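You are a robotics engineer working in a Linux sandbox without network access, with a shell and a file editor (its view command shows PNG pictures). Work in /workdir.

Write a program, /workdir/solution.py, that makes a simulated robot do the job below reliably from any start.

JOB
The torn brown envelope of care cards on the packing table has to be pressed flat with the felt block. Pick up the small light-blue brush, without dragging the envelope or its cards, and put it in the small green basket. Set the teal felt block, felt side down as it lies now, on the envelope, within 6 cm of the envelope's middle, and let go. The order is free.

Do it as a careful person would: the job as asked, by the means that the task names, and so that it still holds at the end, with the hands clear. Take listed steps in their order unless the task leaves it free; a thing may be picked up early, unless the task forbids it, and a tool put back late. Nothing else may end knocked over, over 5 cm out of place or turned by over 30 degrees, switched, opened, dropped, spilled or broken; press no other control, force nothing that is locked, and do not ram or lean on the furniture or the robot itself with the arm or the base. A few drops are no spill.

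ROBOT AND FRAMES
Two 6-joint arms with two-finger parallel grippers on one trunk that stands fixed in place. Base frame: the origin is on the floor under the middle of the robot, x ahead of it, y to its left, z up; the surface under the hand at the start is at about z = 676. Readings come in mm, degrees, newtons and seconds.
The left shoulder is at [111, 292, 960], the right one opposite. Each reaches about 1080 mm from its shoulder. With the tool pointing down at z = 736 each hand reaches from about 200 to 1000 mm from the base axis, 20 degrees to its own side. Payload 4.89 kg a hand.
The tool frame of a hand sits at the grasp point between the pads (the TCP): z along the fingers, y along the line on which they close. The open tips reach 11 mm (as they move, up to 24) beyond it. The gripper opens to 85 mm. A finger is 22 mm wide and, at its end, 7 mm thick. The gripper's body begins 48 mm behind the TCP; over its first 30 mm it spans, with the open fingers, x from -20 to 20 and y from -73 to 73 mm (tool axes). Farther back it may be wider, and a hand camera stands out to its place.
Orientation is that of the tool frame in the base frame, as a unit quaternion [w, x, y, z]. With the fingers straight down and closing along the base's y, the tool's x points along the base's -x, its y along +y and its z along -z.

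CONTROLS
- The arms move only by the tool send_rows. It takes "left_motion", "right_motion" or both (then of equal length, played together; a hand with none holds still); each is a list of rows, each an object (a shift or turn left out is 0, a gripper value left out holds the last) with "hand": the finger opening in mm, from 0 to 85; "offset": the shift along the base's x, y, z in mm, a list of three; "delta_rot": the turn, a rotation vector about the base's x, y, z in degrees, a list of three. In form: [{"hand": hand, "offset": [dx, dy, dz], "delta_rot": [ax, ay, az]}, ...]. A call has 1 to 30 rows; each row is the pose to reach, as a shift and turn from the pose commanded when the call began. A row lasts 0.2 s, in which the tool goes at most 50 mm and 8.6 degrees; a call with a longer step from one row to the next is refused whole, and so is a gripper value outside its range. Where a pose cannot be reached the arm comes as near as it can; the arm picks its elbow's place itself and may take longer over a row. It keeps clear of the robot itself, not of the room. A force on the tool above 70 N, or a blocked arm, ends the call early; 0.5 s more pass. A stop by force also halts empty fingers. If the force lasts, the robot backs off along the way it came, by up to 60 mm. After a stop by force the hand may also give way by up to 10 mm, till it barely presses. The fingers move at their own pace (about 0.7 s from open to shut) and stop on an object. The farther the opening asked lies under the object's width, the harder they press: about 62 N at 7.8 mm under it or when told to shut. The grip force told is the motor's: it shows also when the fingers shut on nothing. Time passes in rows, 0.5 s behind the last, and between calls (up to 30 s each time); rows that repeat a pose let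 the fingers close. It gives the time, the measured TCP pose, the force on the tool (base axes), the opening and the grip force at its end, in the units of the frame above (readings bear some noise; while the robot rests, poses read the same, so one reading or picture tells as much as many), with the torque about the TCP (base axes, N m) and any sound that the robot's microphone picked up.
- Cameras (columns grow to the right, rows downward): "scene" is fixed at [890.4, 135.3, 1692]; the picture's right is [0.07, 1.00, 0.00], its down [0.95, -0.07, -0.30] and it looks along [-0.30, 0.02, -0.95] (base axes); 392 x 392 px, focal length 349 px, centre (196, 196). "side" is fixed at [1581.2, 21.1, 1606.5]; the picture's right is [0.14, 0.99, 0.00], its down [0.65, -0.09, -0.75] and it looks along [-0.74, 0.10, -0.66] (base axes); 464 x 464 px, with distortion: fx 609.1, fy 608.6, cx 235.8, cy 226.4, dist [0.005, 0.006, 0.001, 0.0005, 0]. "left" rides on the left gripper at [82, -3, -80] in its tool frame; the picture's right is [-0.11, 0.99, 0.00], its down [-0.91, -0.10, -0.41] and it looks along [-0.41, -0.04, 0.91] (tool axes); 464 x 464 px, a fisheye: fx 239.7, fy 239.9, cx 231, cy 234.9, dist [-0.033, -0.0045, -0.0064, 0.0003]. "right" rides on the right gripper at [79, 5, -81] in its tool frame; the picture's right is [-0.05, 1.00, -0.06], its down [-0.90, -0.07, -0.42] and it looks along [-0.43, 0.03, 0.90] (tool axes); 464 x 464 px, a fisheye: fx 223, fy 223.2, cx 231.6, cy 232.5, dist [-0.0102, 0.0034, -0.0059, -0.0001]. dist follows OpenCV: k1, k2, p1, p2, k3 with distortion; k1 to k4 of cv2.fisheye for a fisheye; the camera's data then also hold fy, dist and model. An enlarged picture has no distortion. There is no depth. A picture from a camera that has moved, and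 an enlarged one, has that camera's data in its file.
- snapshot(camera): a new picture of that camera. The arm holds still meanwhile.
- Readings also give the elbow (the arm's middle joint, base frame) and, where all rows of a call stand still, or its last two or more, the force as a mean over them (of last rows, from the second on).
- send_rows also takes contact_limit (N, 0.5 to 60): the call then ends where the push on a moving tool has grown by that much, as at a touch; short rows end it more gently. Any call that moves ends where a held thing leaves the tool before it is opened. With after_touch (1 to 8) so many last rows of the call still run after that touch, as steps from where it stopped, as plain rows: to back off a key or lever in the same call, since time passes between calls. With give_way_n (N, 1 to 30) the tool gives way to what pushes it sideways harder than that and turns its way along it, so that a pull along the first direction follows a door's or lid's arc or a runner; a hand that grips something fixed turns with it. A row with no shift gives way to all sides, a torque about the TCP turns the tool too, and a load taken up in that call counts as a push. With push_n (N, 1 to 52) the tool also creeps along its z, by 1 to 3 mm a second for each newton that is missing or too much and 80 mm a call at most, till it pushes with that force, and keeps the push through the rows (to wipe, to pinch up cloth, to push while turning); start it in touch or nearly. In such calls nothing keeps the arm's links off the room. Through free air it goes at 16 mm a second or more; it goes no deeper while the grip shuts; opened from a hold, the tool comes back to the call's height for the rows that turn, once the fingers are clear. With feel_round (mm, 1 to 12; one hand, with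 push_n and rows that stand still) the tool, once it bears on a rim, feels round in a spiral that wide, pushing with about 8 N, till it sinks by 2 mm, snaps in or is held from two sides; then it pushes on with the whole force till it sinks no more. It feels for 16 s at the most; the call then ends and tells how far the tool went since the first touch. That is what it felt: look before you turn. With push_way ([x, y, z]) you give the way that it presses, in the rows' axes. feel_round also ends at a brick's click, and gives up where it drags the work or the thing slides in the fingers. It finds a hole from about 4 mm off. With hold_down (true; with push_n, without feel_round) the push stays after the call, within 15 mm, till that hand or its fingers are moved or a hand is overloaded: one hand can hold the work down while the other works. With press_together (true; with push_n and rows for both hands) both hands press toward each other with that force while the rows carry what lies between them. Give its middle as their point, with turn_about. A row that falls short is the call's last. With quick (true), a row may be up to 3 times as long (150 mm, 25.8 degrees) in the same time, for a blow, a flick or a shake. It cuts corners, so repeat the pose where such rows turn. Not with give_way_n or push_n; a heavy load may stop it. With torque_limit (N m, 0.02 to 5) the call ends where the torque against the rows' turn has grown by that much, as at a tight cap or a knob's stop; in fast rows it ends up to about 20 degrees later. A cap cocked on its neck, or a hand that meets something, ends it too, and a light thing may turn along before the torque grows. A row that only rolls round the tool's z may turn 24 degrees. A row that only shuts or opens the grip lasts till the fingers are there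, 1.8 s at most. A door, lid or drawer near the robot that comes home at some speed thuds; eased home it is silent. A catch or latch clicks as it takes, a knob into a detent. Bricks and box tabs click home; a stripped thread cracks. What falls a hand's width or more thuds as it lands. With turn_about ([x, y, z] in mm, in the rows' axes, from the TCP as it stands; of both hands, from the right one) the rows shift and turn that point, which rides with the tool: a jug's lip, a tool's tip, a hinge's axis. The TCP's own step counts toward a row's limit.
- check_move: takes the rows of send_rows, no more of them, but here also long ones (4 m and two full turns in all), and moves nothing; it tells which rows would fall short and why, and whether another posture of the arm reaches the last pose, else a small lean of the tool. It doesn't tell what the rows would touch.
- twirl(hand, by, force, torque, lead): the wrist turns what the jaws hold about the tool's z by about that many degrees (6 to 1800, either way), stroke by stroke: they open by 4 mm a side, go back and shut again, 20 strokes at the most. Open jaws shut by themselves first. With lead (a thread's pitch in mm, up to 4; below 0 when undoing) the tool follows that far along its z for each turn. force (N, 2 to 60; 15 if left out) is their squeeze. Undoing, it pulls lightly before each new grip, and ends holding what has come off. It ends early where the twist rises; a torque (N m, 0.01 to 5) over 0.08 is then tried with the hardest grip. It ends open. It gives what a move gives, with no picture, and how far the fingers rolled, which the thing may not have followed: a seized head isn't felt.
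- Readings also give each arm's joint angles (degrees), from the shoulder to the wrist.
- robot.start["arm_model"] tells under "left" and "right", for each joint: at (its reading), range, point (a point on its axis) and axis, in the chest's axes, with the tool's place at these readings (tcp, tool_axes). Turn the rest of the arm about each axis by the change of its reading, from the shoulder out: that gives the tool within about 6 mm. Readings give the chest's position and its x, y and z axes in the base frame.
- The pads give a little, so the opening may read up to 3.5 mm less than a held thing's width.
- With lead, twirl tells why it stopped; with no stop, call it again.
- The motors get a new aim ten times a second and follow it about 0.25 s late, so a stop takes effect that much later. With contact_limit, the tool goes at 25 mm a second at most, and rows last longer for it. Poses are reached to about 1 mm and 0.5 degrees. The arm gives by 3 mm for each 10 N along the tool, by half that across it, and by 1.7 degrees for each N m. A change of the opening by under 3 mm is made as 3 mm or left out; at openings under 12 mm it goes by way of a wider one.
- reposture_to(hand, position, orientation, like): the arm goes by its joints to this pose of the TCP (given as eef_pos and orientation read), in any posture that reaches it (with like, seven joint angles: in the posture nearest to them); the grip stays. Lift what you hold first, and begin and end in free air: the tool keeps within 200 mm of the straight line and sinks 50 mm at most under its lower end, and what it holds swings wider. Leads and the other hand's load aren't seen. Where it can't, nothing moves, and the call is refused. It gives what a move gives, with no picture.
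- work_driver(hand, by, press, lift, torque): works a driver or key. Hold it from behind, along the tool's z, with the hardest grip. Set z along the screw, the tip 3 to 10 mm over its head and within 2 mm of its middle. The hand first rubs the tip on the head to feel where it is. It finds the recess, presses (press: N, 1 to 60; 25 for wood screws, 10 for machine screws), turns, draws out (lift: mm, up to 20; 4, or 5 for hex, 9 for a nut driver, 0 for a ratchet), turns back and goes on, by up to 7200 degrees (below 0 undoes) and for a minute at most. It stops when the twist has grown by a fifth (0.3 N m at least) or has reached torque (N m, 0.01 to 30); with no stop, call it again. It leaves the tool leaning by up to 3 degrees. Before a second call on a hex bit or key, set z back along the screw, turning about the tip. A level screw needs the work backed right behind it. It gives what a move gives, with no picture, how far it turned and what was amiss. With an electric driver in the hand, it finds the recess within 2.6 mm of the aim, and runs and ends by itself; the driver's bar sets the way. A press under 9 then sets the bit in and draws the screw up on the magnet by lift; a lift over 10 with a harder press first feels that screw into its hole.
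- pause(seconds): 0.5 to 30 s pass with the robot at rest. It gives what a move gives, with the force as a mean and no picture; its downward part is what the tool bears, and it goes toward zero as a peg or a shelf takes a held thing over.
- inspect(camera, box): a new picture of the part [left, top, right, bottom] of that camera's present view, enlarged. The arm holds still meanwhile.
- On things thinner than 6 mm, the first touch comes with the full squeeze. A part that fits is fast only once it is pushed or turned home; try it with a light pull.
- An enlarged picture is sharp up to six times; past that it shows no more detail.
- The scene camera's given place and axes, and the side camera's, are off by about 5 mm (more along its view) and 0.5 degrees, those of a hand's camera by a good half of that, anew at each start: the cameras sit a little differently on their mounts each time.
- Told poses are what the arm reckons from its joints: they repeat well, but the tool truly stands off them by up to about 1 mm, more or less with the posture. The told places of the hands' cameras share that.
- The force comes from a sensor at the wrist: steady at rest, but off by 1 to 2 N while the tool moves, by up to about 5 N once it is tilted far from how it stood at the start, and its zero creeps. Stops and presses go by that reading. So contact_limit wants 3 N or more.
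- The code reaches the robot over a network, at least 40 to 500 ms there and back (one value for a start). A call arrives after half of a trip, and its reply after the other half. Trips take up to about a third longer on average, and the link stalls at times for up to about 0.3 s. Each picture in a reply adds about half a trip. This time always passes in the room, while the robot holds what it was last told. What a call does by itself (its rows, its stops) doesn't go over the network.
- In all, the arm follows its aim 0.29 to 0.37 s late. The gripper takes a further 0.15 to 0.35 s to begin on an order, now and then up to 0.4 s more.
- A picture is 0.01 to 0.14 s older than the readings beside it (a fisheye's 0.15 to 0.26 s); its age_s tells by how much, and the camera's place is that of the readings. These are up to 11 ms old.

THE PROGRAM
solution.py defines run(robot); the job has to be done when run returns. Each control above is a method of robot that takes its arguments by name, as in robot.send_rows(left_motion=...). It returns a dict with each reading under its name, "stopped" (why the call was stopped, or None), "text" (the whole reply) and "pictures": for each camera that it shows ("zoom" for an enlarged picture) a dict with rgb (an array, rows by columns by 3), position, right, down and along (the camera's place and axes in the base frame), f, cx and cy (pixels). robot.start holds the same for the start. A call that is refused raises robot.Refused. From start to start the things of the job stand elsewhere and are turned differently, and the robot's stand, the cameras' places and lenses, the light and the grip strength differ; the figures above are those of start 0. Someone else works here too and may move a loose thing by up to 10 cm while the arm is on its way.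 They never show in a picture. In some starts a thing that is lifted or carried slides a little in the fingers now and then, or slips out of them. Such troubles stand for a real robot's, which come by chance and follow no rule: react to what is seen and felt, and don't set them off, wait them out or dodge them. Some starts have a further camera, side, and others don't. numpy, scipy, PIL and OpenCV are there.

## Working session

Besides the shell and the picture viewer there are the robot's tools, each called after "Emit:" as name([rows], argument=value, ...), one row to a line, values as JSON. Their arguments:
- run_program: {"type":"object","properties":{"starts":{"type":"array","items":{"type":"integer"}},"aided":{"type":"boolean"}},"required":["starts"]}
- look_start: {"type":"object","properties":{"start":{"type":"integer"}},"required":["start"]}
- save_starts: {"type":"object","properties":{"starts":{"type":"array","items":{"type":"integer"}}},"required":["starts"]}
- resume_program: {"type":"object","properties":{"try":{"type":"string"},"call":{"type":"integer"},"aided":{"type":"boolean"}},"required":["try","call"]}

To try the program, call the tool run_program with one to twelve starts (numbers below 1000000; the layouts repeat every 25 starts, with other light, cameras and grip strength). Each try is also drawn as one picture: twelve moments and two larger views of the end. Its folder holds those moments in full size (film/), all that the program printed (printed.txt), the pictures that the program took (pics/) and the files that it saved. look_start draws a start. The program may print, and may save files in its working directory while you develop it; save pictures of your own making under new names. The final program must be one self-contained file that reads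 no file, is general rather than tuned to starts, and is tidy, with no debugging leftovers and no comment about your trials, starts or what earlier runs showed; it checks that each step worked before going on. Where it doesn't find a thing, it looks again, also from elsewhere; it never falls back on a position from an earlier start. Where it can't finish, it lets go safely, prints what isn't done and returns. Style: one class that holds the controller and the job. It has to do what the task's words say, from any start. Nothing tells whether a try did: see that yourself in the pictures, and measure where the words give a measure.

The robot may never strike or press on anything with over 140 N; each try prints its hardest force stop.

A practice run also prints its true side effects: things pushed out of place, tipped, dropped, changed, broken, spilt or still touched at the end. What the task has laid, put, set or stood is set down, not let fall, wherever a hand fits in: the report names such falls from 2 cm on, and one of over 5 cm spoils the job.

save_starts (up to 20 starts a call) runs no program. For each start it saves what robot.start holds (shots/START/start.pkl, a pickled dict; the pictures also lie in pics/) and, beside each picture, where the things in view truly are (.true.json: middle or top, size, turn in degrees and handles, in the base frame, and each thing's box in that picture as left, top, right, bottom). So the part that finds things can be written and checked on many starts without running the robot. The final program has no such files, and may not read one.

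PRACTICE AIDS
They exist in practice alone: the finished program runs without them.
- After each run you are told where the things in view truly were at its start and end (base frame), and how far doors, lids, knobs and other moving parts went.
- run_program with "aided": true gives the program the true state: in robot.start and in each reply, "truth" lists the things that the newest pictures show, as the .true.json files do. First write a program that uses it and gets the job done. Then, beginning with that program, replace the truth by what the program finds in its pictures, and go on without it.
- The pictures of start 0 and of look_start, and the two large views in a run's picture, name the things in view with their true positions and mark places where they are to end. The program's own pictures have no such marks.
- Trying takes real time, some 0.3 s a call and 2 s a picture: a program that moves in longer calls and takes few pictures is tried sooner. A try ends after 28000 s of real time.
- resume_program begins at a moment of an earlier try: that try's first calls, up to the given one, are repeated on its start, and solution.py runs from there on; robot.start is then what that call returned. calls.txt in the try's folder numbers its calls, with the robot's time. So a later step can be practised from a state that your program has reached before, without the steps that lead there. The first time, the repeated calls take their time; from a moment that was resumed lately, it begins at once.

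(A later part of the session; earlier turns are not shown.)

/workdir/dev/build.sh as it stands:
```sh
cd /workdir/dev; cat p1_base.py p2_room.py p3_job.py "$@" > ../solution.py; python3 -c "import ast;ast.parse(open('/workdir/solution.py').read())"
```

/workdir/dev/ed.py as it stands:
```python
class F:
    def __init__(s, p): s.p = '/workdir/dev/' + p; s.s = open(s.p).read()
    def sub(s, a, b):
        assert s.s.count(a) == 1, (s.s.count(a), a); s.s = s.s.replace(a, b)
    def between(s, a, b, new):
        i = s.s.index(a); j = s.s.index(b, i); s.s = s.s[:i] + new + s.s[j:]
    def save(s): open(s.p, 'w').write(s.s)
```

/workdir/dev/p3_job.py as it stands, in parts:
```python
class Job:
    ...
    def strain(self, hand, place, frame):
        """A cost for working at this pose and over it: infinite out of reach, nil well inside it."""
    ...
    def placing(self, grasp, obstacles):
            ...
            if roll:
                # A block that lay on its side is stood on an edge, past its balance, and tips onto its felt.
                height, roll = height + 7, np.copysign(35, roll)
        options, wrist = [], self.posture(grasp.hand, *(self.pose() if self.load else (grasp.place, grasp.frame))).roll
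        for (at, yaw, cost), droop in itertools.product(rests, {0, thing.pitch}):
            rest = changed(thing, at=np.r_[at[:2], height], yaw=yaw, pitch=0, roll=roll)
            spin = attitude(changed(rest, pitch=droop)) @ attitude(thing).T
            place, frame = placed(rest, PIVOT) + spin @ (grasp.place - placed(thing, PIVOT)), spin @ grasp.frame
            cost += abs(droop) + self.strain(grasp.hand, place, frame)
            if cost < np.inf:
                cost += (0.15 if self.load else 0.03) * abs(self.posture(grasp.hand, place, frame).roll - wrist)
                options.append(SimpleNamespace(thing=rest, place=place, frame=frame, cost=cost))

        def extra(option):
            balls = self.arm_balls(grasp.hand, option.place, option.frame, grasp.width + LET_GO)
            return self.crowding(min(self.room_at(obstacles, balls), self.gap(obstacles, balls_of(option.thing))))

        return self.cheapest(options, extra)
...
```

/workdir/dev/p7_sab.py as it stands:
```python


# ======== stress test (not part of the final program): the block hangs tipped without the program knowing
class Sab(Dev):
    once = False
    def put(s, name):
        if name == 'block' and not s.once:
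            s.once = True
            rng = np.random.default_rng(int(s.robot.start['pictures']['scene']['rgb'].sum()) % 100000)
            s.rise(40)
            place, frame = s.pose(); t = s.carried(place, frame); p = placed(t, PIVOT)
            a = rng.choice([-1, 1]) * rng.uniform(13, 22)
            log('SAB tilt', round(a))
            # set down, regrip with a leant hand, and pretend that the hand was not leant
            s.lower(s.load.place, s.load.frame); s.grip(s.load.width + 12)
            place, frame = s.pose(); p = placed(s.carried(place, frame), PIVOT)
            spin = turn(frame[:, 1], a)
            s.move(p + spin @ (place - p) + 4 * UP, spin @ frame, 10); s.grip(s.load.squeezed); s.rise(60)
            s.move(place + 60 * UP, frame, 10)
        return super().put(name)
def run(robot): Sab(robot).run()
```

Emit:
run_program(starts=[301,304,307,311])

```text
start 301: the program ran to its end; ended at 137 s after 57 calls; force stops 0; side effects: none; picture: runs/019_start301/film.png
truly, at the start (base frame, mm): small blue brush middle [956.0, 74.0, 714.0], turned 18.0 degrees; small green basket top [592.0, -90.0, 701.0], turned 89.0 degrees; teal felt block middle [478.0, 375.0, 713.0], turned -80.0 degrees; torn brown envelope middle [907.0, 126.0, 698.0]; small green basket middle [592.0, -90.0, 725.0], turned 89.0 degrees; bare quilted pillow middle [744.0, 519.0, 744.0]
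truly, at the end (base frame, mm): small blue brush middle [601.0, -103.0, 718.0], turned -61.0 degrees; small green basket top [592.0, -90.0, 701.0], turned 89.0 degrees; teal felt block middle [914.0, 130.0, 716.0], turned -76.0 degrees; torn brown envelope middle [907.0, 126.0, 698.0]; lint roller middle [373.0, -524.0, 723.0], turned 47.0 degrees
truly, parts that move: tape roller turns from 0 (shut) to 360 (open) degrees: -0 at the start, -0 to -0 on the way, -0 at the end; tape drum turns from 0 (shut) to 360 (open) degrees: -0 at the start, -0 to -0 on the way, -0 at the end
Done: the brush in the basket.
Done: the felt block on the envelope.

start 304: the program ran to its end; ended at 143 s after 66 calls; force stops 0; side effects: none; picture: runs/019_start304/film.png
truly, at the start (base frame, mm): small blue brush middle [996.0, 84.0, 784.0], turned 22.0 degrees; small green basket top [612.0, -122.0, 770.0], turned 93.0 degrees; teal felt block middle [484.0, 208.0, 782.0], turned -111.0 degrees; torn brown envelope middle [940.0, 137.0, 767.0]; small green basket middle [612.0, -122.0, 796.0], turned 93.0 degrees
truly, at the end (base frame, mm): small blue brush middle [622.0, -121.0, 788.0], turned -40.0 degrees; small green basket top [612.0, -122.0, 770.0], turned 93.0 degrees; teal felt block middle [940.0, 143.0, 787.0], turned -41.0 degrees; torn brown envelope middle [940.0, 137.0, 766.0]; lint roller middle [398.0, -574.0, 792.0], turned 95.0 degrees
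truly, parts that move: tape roller turns from 0 (shut) to 360 (open) degrees: 0 at the start, 0 to 0 on the way, 0 at the end; tape drum turns from 0 (shut) to 360 (open) degrees: 0 at the start, 0 to 0 on the way, 0 at the end
The block slipped out of the fingers.
Done: the brush in the basket.
Done: the felt block on the envelope.

start 307: the program ran to its end; ended at 138 s after 56 calls; force stops 0; side effects: none; picture: runs/019_start307/film.png
truly, at the start (base frame, mm): small blue brush middle [972.0, -28.0, 757.0], turned 14.0 degrees; small green basket top [569.0, -172.0, 743.0], turned 84.0 degrees; teal felt block middle [701.0, 14.0, 757.0], turned 92.0 degrees; torn brown envelope middle [925.0, 31.0, 740.0]; small green basket middle [569.0, -172.0, 769.0], turned 84.0 degrees; bare quilted pillow middle [785.0, 467.0, 790.0]; lint roller middle [322.0, -575.0, 766.0], turned 73.0 degrees
truly, at the end (base frame, mm): small blue brush middle [570.0, -168.0, 761.0], turned 68.0 degrees; small green basket top [569.0, -172.0, 743.0], turned 84.0 degrees; teal felt block middle [934.0, 28.0, 760.0], turned 57.0 degrees; torn brown envelope middle [922.0, 24.0, 740.0]; small green basket middle [569.0, -172.0, 769.0], turned 84.0 degrees; lint roller middle [322.0, -575.0, 766.0], turned 73.0 degrees
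truly, parts that move: tape drum turns from 0 (shut) to 360 (open) degrees: 0 at the start, 0 to 0 on the way, 0 at the end; tape roller turns from 0 (shut) to 360 (open) degrees: 0 at the start, 0 to 0 on the way, 0 at the end
Done: the brush in the basket.
Done: the felt block on the envelope.

start 311: the program ran to its end; ended at 131 s after 56 calls; force stops 0; side effects: none; picture: runs/019_start311/film.png
truly, at the start (base frame, mm): small blue brush middle [896.0, 33.0, 765.0], turned 20.0 degrees; small green basket top [509.0, -155.0, 752.0], turned 90.0 degrees; teal felt block middle [464.0, 4.0, 766.0], turned -143.0 degrees; torn brown envelope middle [843.0, 87.0, 749.0]; small green basket middle [509.0, -155.0, 776.0], turned 90.0 degrees; bare quilted pillow middle [655.0, 506.0, 799.0]
truly, at the end (base frame, mm): small blue brush middle [516.0, -165.0, 769.0], turned -59.0 degrees; small green basket top [509.0, -155.0, 752.0], turned 90.0 degrees; teal felt block middle [851.0, 91.0, 769.0], turned -104.0 degrees; torn brown envelope middle [843.0, 87.0, 748.0]; small green basket middle [509.0, -155.0, 776.0], turned 90.0 degrees; bare quilted pillow middle [655.0, 506.0, 799.0]
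truly, parts that move: tape roller turns from 0 (shut) to 360 (open) degrees: 0 at the start, 0 to 0 on the way, 0 at the end; tape drum turns from 0 (shut) to 360 (open) degrees: 0 at the start, 0 to 0 on the way, 0 at the end
Done: the brush in the basket.
Done: the felt block on the envelope.
```

```bash
cd /workdir/dev; python3 sm.py 019; for s in 301 304 307 311; do echo == $s; sed -n '/SAB tilt/,$p' ../runs/019_start$s/log.txt | cut -c1-190 | head -42; done
```

```text
301  cal0.46 [l c22 z18 L15 T90] low1.8 [l c16 z6 L5 T0] *tilt20 low-0.4 droop-19 low3.6 qb 0.7
304  cal0.77 [l c33 z20 L20 T120] low-2.6 [l c14 z6 L10 T0] *tilt-18 SLIP LOWFAIL58.7 [l c14 z6 L10 T0] low4.9 qb 0.71
307  cal0.59 [r c35 z20 L20 T-135] low1.7 [r c28 z7 L25 T180] *tilt-21 low0.0 droop-23 low7.4 qb 0.65
311  cal0.82 [l c12 z19 L5 T90] low1.9 [l c9 z6 L0 T0] *tilt18 low-0.3 droop-17 low3.0 qb 0.69
== 301
SAB tilt 20
    92.7 left 28 [478.3, 375.0, 724.6] w 36.3 73.3 stopped in row 25 (left hand): touch
  lowered True high by -0.4
    95.1 left 3 [478.3, 375.0, 724.7] w 48.0 0.1
    97.1 left 6 [478.3, 378.9, 727.4] w 48.0 0.0
    99.8 left 3 [478.4, 378.9, 727.4] w 36.7 72.9
    102.0 left 7 [478.0, 378.6, 787.5] w 36.7 73.4
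    104.0 left 6 [478.6, 375.2, 785.2] w 36.7 73.0
> put block
    111.0 left 30 [915.3, 135.6, 804.7] w 36.7 73.1
    112.4 left 3 [916.9, 135.5, 765.6] w 36.7 73.0
  held 15left pitch -0 -> -19 dyaw -0
  find envelope ['15left'] near envelope [922.0, 125.9, 696.3] yaw 1 roll 0 sc 0.98 q 0.77 sh 0.70
    115.8 left 10 [911.5, 134.1, 764.8] w 36.7 73.3
  held 16left pitch 0 -> 0 dyaw 0
  find envelope ['16left'] near envelope [921.7, 125.6, 696.3] yaw 0 roll 0 sc 0.98 q 0.81 sh 0.66
    117.9 left 4 [911.5, 133.9, 764.6] w 36.7 73.5
    121.8 left 20 [912.8, 133.8, 730.0] w 36.7 73.7 stopped in row 16 (left hand): touch
  lowered True high by 3.6
< put True
    123.6 left 3 [912.7, 133.7, 730.0] w 50.4 0.0
    127.2 left 14 [910.2, 142.2, 856.1] w 50.4 0.1
    129.2 left 3 [910.2, 142.2, 856.0] w 85.1 0.1
  find envelope ['17left'] near envelope [922.1, 126.2, 696.3] yaw 1 roll 0 sc 0.98 q 0.72 sh 0.88
  find block ['17left'] near block [913.7, 129.4, 697.8] yaw 105 roll 0 sc 0.97 q 0.91 sh 1.00
> review
    135.1 left 22 [480.0, 329.5, 1095.9] w 85.1 0.0
  find envelope ['18scene'] near envelope [924.4, 130.0, 696.3] yaw 0 roll 0 sc 0.96 q 0.75 sh 1.00
  find block ['18scene'] near block [916.1, 135.3, 697.8] yaw 104 roll 0 sc 0.95 q 0.92 sh 1.00
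  find basket ['20scene'] near basket [594.6, -86.8, 696.3] yaw 89 roll 0 sc 0.98 q 0.97 sh 1.00
  find brush ['20scene'] near brush [583.6, -64.9, 700.8] yaw -61 roll 0 sc 0.94 q 0.83 sh 1.00
< review None
== 304
SAB tilt -18
    87.0 left 28 [485.8, 208.8, 853.5] w 28.8 0.1 stopped in row 5 (left hand): the held thing left the tool; the commanded pose is now the measured one
  lowered False high by 58.7
    88.6 left 3 [485.7, 208.8, 853.3] w 52.7 0.1
    90.5 left 6 [484.7, 206.1, 858.7] w 52.7 0.1
    92.7 left 3 [484.7, 206.1, 858.8] w 31.7 0.1
    94.9 left 7 [484.3, 206.2, 918.2] w 31.7 0.1
    96.8 left 6 [486.2, 207.9, 913.7] w 31.7 0.1
> put block
< put False
    98.6 left 3 [486.1, 207.9, 913.8] w 45.5 0.0
    101.3 left 10 [487.0, 211.6, 953.4] w 45.5 0.1
    103.3 left 3 [487.0, 211.6, 953.4] w 85.1 0.0
  find block ['15left'] near block [494.9, 223.1, 765.3] yaw 77 roll 0 sc 1.02 q 0.91 sh 1.00
> take block
  grasp left cost 14 room 6 lean 10 twist 0 open 69 camz 99 0.1s 
  grasp right cost 49 room 6 lean 40 twist -180 open 69 camz 121 0.4s 
    107.2 left 10 [495.6, 225.5, 894.9] w 85.1 0.0
  find block ['16left'] near block [495.0, 222.4, 765.3] yaw 77 roll 0 sc 1.02 q 0.91 sh 1.00
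  grasp left cost 14 room 6 lean 10 twist 0 open 70 camz 99 0.1s 
    109.7 left 6 [495.5, 224.5, 855.1] w 69.1 0.1
    113.5 left 15 [495.5, 225.2, 795.2] w 69.1 0.1
  find block ['17left'] near block [494.1, 220.1, 765.3] yaw 77 roll 0 sc 1.00 q 0.93 sh 0.98
    116.6 left 3 [495.5, 225.2, 795.4] w 40.0 55.9
    118.8 left 7 [495.6, 225.4, 834.4] w 40.0 55.6
< take True
> put block
    122.8 left 16 [931.9, 143.0, 837.2] w 40.3 56.9
  held 18left pitch 0 -> 0 dyaw 0
  find envelope ['18left'] near envelope [950.7, 138.9, 765.3] yaw 4 roll 0 sc 1.06 q 0.67 sh 0.68
    124.9 left 5 [936.7, 145.5, 836.1] w 40.3 56.8
    128.5 left 20 [938.0, 145.2, 801.8] w 40.3 57.0 stopped in row 15 (left hand): touch
  lowered True high by 4.9
< put True
    130.3 left 3 [937.9, 145.3, 801.7] w 54.7 0.1
    133.8 left 14 [935.1, 147.6, 924.8] w 54.7 0.0
    135.8 left 3 [935.1, 147.6, 924.9] w 84.8 0.1
  find envelope ['19left'] near envelope [955.2, 137.1, 765.3] yaw 4 roll 0 sc 1.03 q 0.73 sh 1.00
  find block ['19left'] near block [939.2, 142.9, 766.8] yaw 139 roll 0 sc 1.05 q 0.90 sh 1.00
> review
    141.6 left 22 [480.4, 330.5, 1165.4] w 84.8 0.1
  find envelope ['20scene'] near envelope [942.8, 135.2, 765.3] yaw 4 roll 0 sc 1.04 q 0.73 sh 1.00
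== 307
SAB tilt -21
    97.2 right 28 [701.5, 8.2, 768.8] w 42.8 45.2 stopped in row 25 (right hand): touch
  lowered True high by 0.0
    99.1 right 3 [701.5, 8.2, 768.8] w 54.8 0.1
    101.3 right 6 [701.2, 11.5, 774.8] w 54.8 0.0
    103.4 right 3 [701.2, 11.5, 775.0] w 42.8 50.6
    105.8 right 7 [701.0, 11.9, 834.9] w 42.8 51.3
    107.9 right 6 [701.3, 8.5, 829.1] w 42.8 51.2
> put block
    111.6 right 14 [926.6, 19.7, 811.4] w 42.8 50.2
  held 15right pitch -0 -> -23 dyaw 0
  find envelope ['15right'] near envelope [942.1, 30.4, 738.5] yaw -3 roll 0 sc 1.04 q 0.61 sh 0.67
    114.0 right 4 [927.8, 18.1, 805.2] w 42.8 51.2
    115.8 right 18 [927.9, 18.2, 792.6] w 42.8 50.7 stopped in row 5 (right hand): touch
    117.3 right 16 [927.9, 18.0, 792.6] w 42.8 51.5 stopped in row 4 (right hand): touch
    121.1 right 11 [928.0, 17.8, 779.7] w 42.8 45.5
  lowered True high by 7.4
< put True
    123.9 right 3 [927.9, 17.7, 780.4] w 56.8 0.1
    127.4 right 13 [923.6, 10.4, 890.2] w 56.8 0.1
    129.6 right 3 [923.6, 10.5, 890.1] w 85.2 0.0
  find envelope ['16right'] near envelope [937.9, 23.3, 738.5] yaw -4 roll 0 sc 1.04 q 0.70 sh 0.89
  find block ['16right'] near block [935.1, 29.2, 740.0] yaw 58 roll 0 sc 1.15 q 0.85 sh 1.00
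> review
    136.2 right 24 [480.2, -330.3, 1138.4] w 85.2 0.1
  find envelope ['17scene'] near envelope [937.7, 23.6, 738.5] yaw -4 roll 0 sc 1.03 q 0.70 sh 1.00
  find block ['17scene'] near block [933.8, 28.4, 740.0] yaw 57 roll 0 sc 1.13 q 0.90 sh 1.00
  find basket ['19scene'] near basket [567.9, -170.2, 738.5] yaw 84 roll 0 sc 1.08 q 0.94 sh 1.00
  find brush ['19scene'] near brush [552.3, -205.4, 743.4] yaw 68 roll 0 sc 1.01 q 0.62 sh 1.00
< review None
== 311
SAB tilt 18
    91.0 left 28 [464.6, 3.7, 775.5] w 38.1 47.4 stopped in row 25 (left hand): touch
  lowered True high by -0.3
    92.9 left 3 [464.6, 3.7, 775.5] w 50.4 0.2
    94.9 left 6 [467.0, 5.5, 779.9] w 50.4 0.0
    97.7 left 3 [467.1, 5.5, 779.8] w 38.1 48.4
    99.9 left 7 [467.0, 5.6, 839.2] w 38.1 48.1
    102.0 left 6 [464.6, 3.6, 835.9] w 38.1 47.9
> put block
    106.7 left 19 [848.3, 81.5, 816.9] w 38.1 47.7
  held 15left pitch -0 -> -17 dyaw 0
  find envelope ['15left'] near envelope [860.0, 86.2, 746.7] yaw 1 roll 0 sc 1.05 q 0.72 sh 0.71
    109.7 left 8 [852.0, 93.2, 818.5] w 38.1 47.6
  held 16left pitch 0 -> 0 dyaw 0
  find envelope ['16left'] near envelope [859.6, 86.2, 746.7] yaw 1 roll 0 sc 1.05 q 0.76 sh 0.68
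    111.8 left 4 [850.9, 93.2, 819.6] w 38.1 48.1
    115.8 left 20 [851.7, 93.3, 782.5] w 38.1 48.2 stopped in row 16 (left hand): touch
  lowered True high by 3.0
< put True
    117.6 left 3 [851.7, 93.3, 782.6] w 51.9 0.2
    121.3 left 14 [852.7, 99.2, 906.0] w 51.9 0.0
    123.3 left 3 [852.8, 99.2, 906.0] w 84.7 0.1
  find envelope ['17left'] near envelope [859.4, 86.7, 746.7] yaw 1 roll 0 sc 1.05 q 0.74 sh 0.90
  find block ['17left'] near block [851.7, 90.5, 748.2] yaw 75 roll 0 sc 1.02 q 0.90 sh 1.00
> review
    129.0 left 20 [479.5, 329.9, 1146.8] w 84.7 0.2
  find envelope ['18scene'] near envelope [857.6, 78.0, 746.7] yaw 2 roll 0 sc 1.04 q 0.76 sh 1.00
  find block ['18scene'] near block [851.8, 80.8, 748.2] yaw 76 roll 0 sc 1.01 q 0.90 sh 1.00
  find basket ['20scene'] near basket [506.4, -167.2, 746.7] yaw 90 roll 0 sc 1.02 q 0.95 sh 1.00
  find brush ['20scene'] near brush [490.5, -140.8, 751.3] yaw -59 roll 0 sc 1.01 q 0.79 sh 1.00
< review None
```

```bash
cd /workdir/dev; cat > e.py <<'E'
from ed import F
f=F('p3_job.py')
f.sub("""            cost += abs(droop) + self.strain(grasp.hand, place, frame)
""","""            cost += (4 if thing.kind == 'block' else 1) * abs(droop) + self.strain(grasp.hand, place, frame)
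""")
f.save()
E
python3 e.py; sh build.sh p4_log.py p7_sab.py
```

```text
(no output)
```

Emit:
run_program(starts=[307,310,316,319])

```text
start 307: the program ran to its end; ended at 140 s after 56 calls; force stops 0; side effects: none; picture: runs/020_start307/film.png
truly, at the start (base frame, mm): small blue brush middle [972.0, -28.0, 757.0], turned 14.0 degrees; small green basket top [569.0, -172.0, 743.0], turned 84.0 degrees; teal felt block middle [701.0, 14.0, 757.0], turned 92.0 degrees; torn brown envelope middle [925.0, 31.0, 740.0]; small green basket middle [569.0, -172.0, 769.0], turned 84.0 degrees; bare quilted pillow middle [785.0, 467.0, 790.0]; lint roller middle [322.0, -575.0, 766.0], turned 73.0 degrees
truly, at the end (base frame, mm): small blue brush middle [570.0, -168.0, 761.0], turned 68.0 degrees; small green basket top [569.0, -172.0, 743.0], turned 84.0 degrees; teal felt block middle [935.0, 29.0, 760.0], turned 57.0 degrees; torn brown envelope middle [923.0, 26.0, 740.0]; small green basket middle [569.0, -172.0, 769.0], turned 84.0 degrees; lint roller middle [322.0, -575.0, 766.0], turned 73.0 degrees
truly, parts that move: tape drum turns from 0 (shut) to 360 (open) degrees: 0 at the start, 0 to 0 on the way, 0 at the end; tape roller turns from 0 (shut) to 360 (open) degrees: 0 at the start, 0 to 0 on the way, 0 at the end
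Done: the brush in the basket.
Done: the felt block on the envelope.

start 310: the program ran to its end; ended at 135 s after 57 calls; force stops 0; side effects: none; picture: runs/020_start310/film.png
truly, at the start (base frame, mm): small blue brush middle [945.0, 7.0, 701.0], turned 23.0 degrees; small green basket top [596.0, -184.0, 687.0], turned 93.0 degrees; teal felt block middle [449.0, 233.0, 700.0], turned 93.0 degrees; torn brown envelope middle [893.0, 54.0, 685.0]; bare quilted pillow middle [701.0, 433.0, 730.0]; small green basket middle [596.0, -184.0, 710.0], turned 93.0 degrees
truly, at the end (base frame, mm): small blue brush middle [598.0, -193.0, 705.0], turned -56.0 degrees; small green basket top [596.0, -184.0, 687.0], turned 93.0 degrees; teal felt block middle [896.0, 58.0, 703.0], turned 109.0 degrees; torn brown envelope middle [893.0, 54.0, 684.0]; bare quilted pillow middle [701.0, 433.0, 730.0]; small green basket middle [596.0, -184.0, 710.0], turned 93.0 degrees; lint roller middle [467.0, -606.0, 708.0], turned 84.0 degrees
truly, parts that move: tape roller turns from 0 (shut) to 360 (open) degrees: -0 at the start, -0 to -0 on the way, -0 at the end; tape drum turns from 0 (shut) to 360 (open) degrees: -0 at the start, -0 to -0 on the way, -0 at the end
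Done: the brush in the basket.
Done: the felt block on the envelope.

start 316: the program ran to its end; ended at 135 s after 56 calls; force stops 0; side effects: none; picture: runs/020_start316/film.png
truly, at the start (base frame, mm): small blue brush middle [935.0, -110.0, 759.0], turned 17.0 degrees; small green basket top [542.0, -273.0, 745.0], turned 87.0 degrees; teal felt block middle [617.0, -75.0, 757.0], turned -143.0 degrees; torn brown envelope middle [885.0, -53.0, 742.0]; small green basket middle [542.0, -273.0, 769.0], turned 87.0 degrees; bare quilted pillow middle [725.0, 372.0, 792.0]
truly, at the end (base frame, mm): small blue brush middle [548.0, -265.0, 763.0], turned 55.0 degrees; small green basket top [542.0, -273.0, 745.0], turned 87.0 degrees; teal felt block middle [887.0, -54.0, 761.0], turned -32.0 degrees; torn brown envelope middle [885.0, -53.0, 742.0]; small green basket middle [542.0, -273.0, 769.0], turned 87.0 degrees; bare quilted pillow middle [725.0, 372.0, 792.0]
truly, parts that move: tape roller turns from 0 (shut) to 360 (open) degrees: -0 at the start, -0 to -0 on the way, -0 at the end; tape drum turns from 0 (shut) to 360 (open) degrees: -0 at the start, -0 to -0 on the way, -0 at the end
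Done: the brush in the basket.
Done: the felt block on the envelope.

start 319: the program ran to its end; ended at 150 s after 60 calls; force stops 0; side effects: none; picture: runs/020_start319/film.png
truly, at the start (base frame, mm): small blue brush middle [879.0, 122.0, 711.0], turned 24.0 degrees; small green basket top [531.0, -77.0, 699.0], turned 94.0 degrees; teal felt block middle [286.0, 272.0, 711.0], turned 46.0 degrees; torn brown envelope middle [825.0, 170.0, 697.0]; small green basket middle [531.0, -77.0, 722.0], turned 94.0 degrees; bare quilted pillow middle [624.0, 546.0, 743.0]; care card middle [841.0, 184.0, 698.0], its own corners [[921.0, 148.0, 697.0], [901.0, 247.0, 697.0], [761.0, 219.0, 697.0], [780.0, 120.0, 696.0]], 100% lying open; care card middle [846.0, 185.0, 698.0], its own corners [[926.0, 148.0, 697.0], [908.0, 247.0, 696.0], [767.0, 223.0, 696.0], [784.0, 124.0, 696.0]], 100% lying open; care card middle [849.0, 188.0, 697.0], its own corners [[926.0, 147.0, 695.0], [913.0, 247.0, 695.0], [771.0, 229.0, 695.0], [784.0, 129.0, 695.0]], 100% lying open
truly, at the end (base frame, mm): small blue brush middle [540.0, -85.0, 715.0], turned -56.0 degrees; small green basket top [531.0, -77.0, 699.0], turned 94.0 degrees; teal felt block middle [832.0, 172.0, 714.0], turned 51.0 degrees; torn brown envelope middle [825.0, 170.0, 696.0]; lint roller middle [357.0, -502.0, 719.0], turned 61.0 degrees; bare quilted pillow middle [624.0, 546.0, 743.0]; clear tape roll middle [624.0, -517.0, 717.0], turned 114.0 degrees
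truly, parts that move: tape roller turns from 0 (shut) to 360 (open) degrees: -0 at the start, -0 to -0 on the way, 0 at the end; tape drum turns from 0 (shut) to 360 (open) degrees: -0 at the start, -0 to -0 on the way, 0 at the end
Done: the brush in the basket.
Done: the felt block on the envelope.
```

```bash
cd /workdir/dev; python3 sm.py 020; for s in 307; do echo == $s; sed -n '/> put block/,$p' ../runs/020_start$s/log.txt | cut -c1-190 | head -22; done
```

```text
307  cal0.59 [r c35 z20 L20 T-135] low1.9 [r c28 z7 L25 T-180] *tilt-21 low-0.1 droop-24 low10.4 qb 0.65
310  cal0.55 [l c27 z20 L15 T105] low1.7 [l c14 z6 L5 T0] *tilt16 low0.0 droop-13 low4.2 qb 0.68
316  cal0.86 [r c11 z19 L0 T-90] low2.0 [r c9 z6 L5 T0] *tilt18 low-0.1 droop-16 low3.7 qb 0.64
319  cal0.63 [l c7 z18 L0 T-90] low1.3 NOREACH [l c63 z6 L40 T0] *tilt-22 low0.6 droop24 low4.8 qb 0.76
== 307
> put block
    113.9 right 14 [928.2, 22.1, 812.0] w 42.8 58.9
  held 15right pitch 0 -> -24 dyaw 0
  find envelope ['15right'] near envelope [941.7, 30.4, 738.5] yaw -3 roll 0 sc 1.04 q 0.61 sh 0.66
    116.3 right 4 [929.2, 19.5, 804.5] w 42.8 58.6
    118.2 right 18 [929.5, 19.7, 792.9] w 42.8 58.7 stopped in row 6 (right hand): touch
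    119.7 right 16 [929.1, 19.5, 792.8] w 42.8 58.4 stopped in row 4 (right hand): touch
    122.9 right 11 [930.4, 20.7, 782.3] w 42.8 59.1
  lowered True high by 10.4
< put True
    125.6 right 3 [930.3, 20.6, 781.8] w 56.4 0.0
    129.2 right 13 [924.6, 12.6, 888.4] w 56.4 0.1
    131.3 right 3 [924.5, 12.6, 888.4] w 85.2 0.1
  find envelope ['16right'] near None
  find block ['16right'] near block [936.0, 30.5, 740.0] yaw 58 roll 0 sc 1.16 q 0.84 sh 1.00
> review
    137.9 right 24 [480.2, -329.7, 1139.0] w 85.2 0.1
  find envelope ['17scene'] near envelope [938.4, 25.4, 738.5] yaw -4 roll 0 sc 1.03 q 0.70 sh 1.00
  find block ['17scene'] near block [934.8, 30.0, 740.0] yaw 57 roll 0 sc 1.13 q 0.90 sh 1.00
  find basket ['19scene'] near basket [567.9, -170.2, 738.5] yaw 84 roll 0 sc 1.08 q 0.94 sh 1.00
  find brush ['19scene'] near brush [552.9, -206.1, 743.4] yaw 68 roll 0 sc 1.01 q 0.60 sh 1.00
< review None
```

```bash
cd /workdir/dev; sh build.sh p4_log.py p5_sab.py
```

```text
(no output)
```

Emit:
run_program(starts=[350,353,356,359,362,365,368,371])

```text
start 350: the program ran to its end; ended at 202 s after 91 calls; force stops 0; side effects: none; picture: runs/021_start350/film.png
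truly, at the start (base frame, mm): small blue brush middle [940.0, 124.0, 694.0], turned 21.0 degrees; small green basket top [594.0, -55.0, 680.0], turned 92.0 degrees; teal felt block middle [494.0, 358.0, 692.0], turned -68.0 degrees; torn brown envelope middle [890.0, 172.0, 678.0]; small green basket middle [594.0, -55.0, 703.0], turned 92.0 degrees; bare quilted pillow middle [712.0, 546.0, 722.0]; lint roller middle [428.0, -507.0, 698.0], turned 32.0 degrees; clear tape roll middle [644.0, -490.0, 698.0], turned 60.0 degrees
truly, at the end (base frame, mm): small blue brush middle [601.0, -64.0, 698.0], turned -57.0 degrees; small green basket top [595.0, -55.0, 680.0], turned 92.0 degrees; teal felt block middle [894.0, 175.0, 695.0], turned -73.0 degrees; torn brown envelope middle [891.0, 173.0, 677.0]; lint roller middle [428.0, -507.0, 698.0], turned 32.0 degrees; clear tape roll middle [644.0, -490.0, 698.0], turned 60.0 degrees
truly, parts that move: tape roller turns from 0 (shut) to 360 (open) degrees: -0 at the start, -0 to -0 on the way, 0 at the end; tape drum turns from 0 (shut) to 360 (open) degrees: -0 at the start, -0 to -0 on the way, 0 at the end
The brush slipped out of the fingers.
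The brush slipped out of the fingers.
The block slipped out of the fingers.
Done: the brush in the basket.
Done: the felt block on the envelope.

start 353: the program ran to its end; ended at 201 s after 92 calls; force stops 0; side effects: none; picture: runs/021_start353/film.png
truly, at the start (base frame, mm): small blue brush middle [1049.0, 39.0, 695.0], turned 17.0 degrees; small green basket top [694.0, -112.0, 684.0], turned 88.0 degrees; teal felt block middle [594.0, 102.0, 696.0], turned 93.0 degrees; torn brown envelope middle [1003.0, 90.0, 681.0]; small green basket middle [694.0, -112.0, 706.0], turned 88.0 degrees; bare quilted pillow middle [854.0, 474.0, 725.0]
truly, at the end (base frame, mm): small blue brush middle [697.0, -119.0, 699.0], turned -77.0 degrees; small green basket top [694.0, -112.0, 684.0], turned 88.0 degrees; teal felt block middle [1005.0, 92.0, 699.0], turned 149.0 degrees; torn brown envelope middle [1003.0, 90.0, 681.0]; lint roller middle [473.0, -562.0, 704.0], turned 70.0 degrees
truly, parts that move: tape roller turns from 0 (shut) to 360 (open) degrees: -0 at the start, -0 to -0 on the way, -0 at the end; tape drum turns from 0 (shut) to 360 (open) degrees: -0 at the start, -0 to -0 on the way, -0 at the end
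The brush slipped out of the fingers.
The brush slipped out of the fingers.
The block slipped out of the fingers.
Done: the brush in the basket.
Done: the felt block on the envelope.

start 356: the program ran to its end; ended at 225 s after 95 calls; force stops 0; side effects: none; picture: runs/021_start356/film.png
truly, at the start (base frame, mm): small blue brush middle [921.0, 74.0, 772.0], turned 23.0 degrees; small green basket top [544.0, -131.0, 758.0], turned 93.0 degrees; teal felt block middle [584.0, 200.0, 772.0], turned 111.0 degrees; torn brown envelope middle [864.0, 125.0, 755.0]; small green basket middle [544.0, -131.0, 782.0], turned 93.0 degrees; bare quilted pillow middle [659.0, 533.0, 804.0]
truly, at the end (base frame, mm): small blue brush middle [545.0, -131.0, 770.0], turned -86.0 degrees; small green basket top [544.0, -131.0, 758.0], turned 93.0 degrees; teal felt block middle [873.0, 124.0, 776.0], turned 95.0 degrees; torn brown envelope middle [864.0, 125.0, 754.0]; bare quilted pillow middle [659.0, 533.0, 804.0]; small green basket middle [544.0, -131.0, 782.0], turned 93.0 degrees
truly, parts that move: tape roller turns from 0 (shut) to 360 (open) degrees: 0 at the start, 0 to 0 on the way, 0 at the end; tape drum turns from 0 (shut) to 360 (open) degrees: 0 at the start, 0 to 0 on the way, 0 at the end
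The brush slipped out of the fingers.
The brush slipped out of the fingers.
The block slipped out of the fingers.
Done: the brush in the basket.
Done: the felt block on the envelope.

start 359: the program ran to its end; ended at 230 s after 95 calls; force stops 0; side effects: none; picture: runs/021_start359/film.png
truly, at the start (base frame, mm): small blue brush middle [957.0, -8.0, 791.0], turned 21.0 degrees; small green basket top [565.0, -207.0, 775.0], turned 91.0 degrees; teal felt block middle [644.0, 33.0, 788.0], turned -83.0 degrees; torn brown envelope middle [901.0, 46.0, 772.0]; small green basket middle [565.0, -207.0, 801.0], turned 91.0 degrees; bare quilted pillow middle [703.0, 471.0, 824.0]
truly, at the end (base frame, mm): small blue brush middle [567.0, -208.0, 790.0], turned -92.0 degrees; small green basket top [565.0, -207.0, 775.0], turned 91.0 degrees; teal felt block middle [909.0, 42.0, 791.0], turned -146.0 degrees; torn brown envelope middle [901.0, 46.0, 772.0]; small green basket middle [565.0, -207.0, 801.0], turned 91.0 degrees; bare quilted pillow middle [703.0, 471.0, 824.0]
truly, parts that move: tape roller turns from 0 (shut) to 360 (open) degrees: -0 at the start, -0 to -0 on the way, -0 at the end; tape drum turns from 0 (shut) to 360 (open) degrees: -0 at the start, -0 to -0 on the way, -0 at the end
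The brush slipped out of the fingers.
The brush slipped out of the fingers.
The block slipped out of the fingers.
Done: the brush in the basket.
Done: the felt block on the envelope.

start 362: the program ran to its end; ended at 200 s after 95 calls; force stops 0; side effects: none; picture: runs/021_start362/film.png
truly, at the start (base frame, mm): small blue brush middle [926.0, 235.0, 788.0], turned 26.0 degrees; small green basket top [556.0, 0.0, 773.0], turned 97.0 degrees; teal felt block middle [683.0, 369.0, 788.0], turned 81.0 degrees; torn brown envelope middle [866.0, 283.0, 770.0]; small green basket middle [556.0, 0.0, 798.0], turned 97.0 degrees; bare quilted pillow middle [629.0, 686.0, 821.0]
truly, at the end (base frame, mm): small blue brush middle [564.0, -8.0, 793.0], turned -53.0 degrees; small green basket top [556.0, 0.0, 773.0], turned 97.0 degrees; teal felt block middle [873.0, 286.0, 791.0], turned 70.0 degrees; torn brown envelope middle [866.0, 283.0, 769.0]; lint roller middle [457.0, -525.0, 793.0], turned 144.0 degrees
truly, parts that move: tape roller turns from 0 (shut) to 360 (open) degrees: 0 at the start, 0 to 0 on the way, 0 at the end; tape drum turns from 0 (shut) to 360 (open) degrees: 0 at the start, 0 to 0 on the way, 0 at the end
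The brush slipped out of the fingers.
The brush slipped out of the fingers.
The block slipped out of the fingers.
Done: the brush in the basket.
Done: the felt block on the envelope.

start 365: the program ran to its end; ended at 245 s after 109 calls; force stops 1, the hardest at 90 N; side effects: none; picture: runs/021_start365/film.png
truly, at the start (base frame, mm): small blue brush middle [1031.0, -50.0, 776.0], turned 17.0 degrees; small green basket top [631.0, -221.0, 763.0], turned 88.0 degrees; teal felt block middle [536.0, 120.0, 777.0], turned 174.0 degrees; torn brown envelope middle [980.0, 7.0, 759.0]; small green basket middle [631.0, -221.0, 788.0], turned 88.0 degrees; bare quilted pillow middle [810.0, 440.0, 810.0]
truly, at the end (base frame, mm): small blue brush middle [632.0, -220.0, 775.0], turned 90.0 degrees; small green basket top [631.0, -221.0, 763.0], turned 88.0 degrees; teal felt block middle [988.0, 6.0, 780.0], turned 42.0 degrees; torn brown envelope middle [980.0, 7.0, 759.0]; small green basket middle [631.0, -221.0, 788.0], turned 88.0 degrees
truly, parts that move: tape roller turns from 0 (shut) to 360 (open) degrees: 0 at the start, 0 to 0 on the way, 0 at the end; tape drum turns from 0 (shut) to 360 (open) degrees: 0 at the start, 0 to 0 on the way, 0 at the end
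The brush slipped out of the fingers.
The brush slipped out of the fingers.
The block slipped out of the fingers.
Done: the brush in the basket.
Done: the felt block on the envelope.

start 368: the program ran to its end; ended at 208 s after 91 calls; force stops 0; side effects: none; picture: runs/021_start368/film.png
truly, at the start (base frame, mm): small blue brush middle [950.0, -121.0, 782.0], turned 14.0 degrees; small green basket top [538.0, -271.0, 768.0], turned 84.0 degrees; teal felt block middle [459.0, -32.0, 780.0], turned -131.0 degrees; torn brown envelope middle [901.0, -60.0, 765.0]; small green basket middle [538.0, -271.0, 794.0], turned 84.0 degrees; bare quilted pillow middle [755.0, 384.0, 816.0]
truly, at the end (base frame, mm): small blue brush middle [535.0, -271.0, 786.0], turned 54.0 degrees; small green basket top [538.0, -271.0, 768.0], turned 84.0 degrees; teal felt block middle [908.0, -67.0, 784.0], turned -138.0 degrees; torn brown envelope middle [901.0, -60.0, 765.0]; small green basket middle [538.0, -271.0, 794.0], turned 84.0 degrees; bare quilted pillow middle [755.0, 384.0, 816.0]
truly, parts that move: tape roller turns from 0 (shut) to 360 (open) degrees: 0 at the start, 0 to 0 on the way, 0 at the end; tape drum turns from 0 (shut) to 360 (open) degrees: 0 at the start, 0 to 0 on the way, 0 at the end
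The brush slipped out of the fingers.
The brush slipped out of the fingers.
The block slipped out of the fingers.
Done: the brush in the basket.
Done: the felt block on the envelope.

start 371: the program ran to its end; ended at 245 s after 104 calls; force stops 0; side effects: none; picture: runs/021_start371/film.png
truly, at the start (base frame, mm): small blue brush middle [962.0, 53.0, 789.0], turned 16.0 degrees; small green basket top [549.0, -117.0, 775.0], turned 87.0 degrees; teal felt block middle [359.0, 187.0, 790.0], turned -56.0 degrees; torn brown envelope middle [910.0, 113.0, 772.0]; bare quilted pillow middle [742.0, 559.0, 825.0]; small green basket middle [549.0, -117.0, 801.0], turned 87.0 degrees
truly, at the end (base frame, mm): small blue brush middle [559.0, -149.0, 789.0], turned -63.0 degrees; small green basket top [549.0, -117.0, 775.0], turned 87.0 degrees; teal felt block middle [910.0, 116.0, 793.0], turned -150.0 degrees; torn brown envelope middle [910.0, 113.0, 772.0]; small green basket middle [549.0, -117.0, 801.0], turned 87.0 degrees
truly, parts that move: tape roller turns from 0 (shut) to 360 (open) degrees: 0 at the start, 0 to 0 on the way, 0 at the end; tape drum turns from 0 (shut) to 360 (open) degrees: 0 at the start, 0 to 0 on the way, 0 at the end
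The brush slipped out of the fingers.
The brush slipped out of the fingers.
The brush slipped out of the fingers.
The block slipped out of the fingers.
Done: the brush in the basket.
Done: the felt block on the envelope.
```

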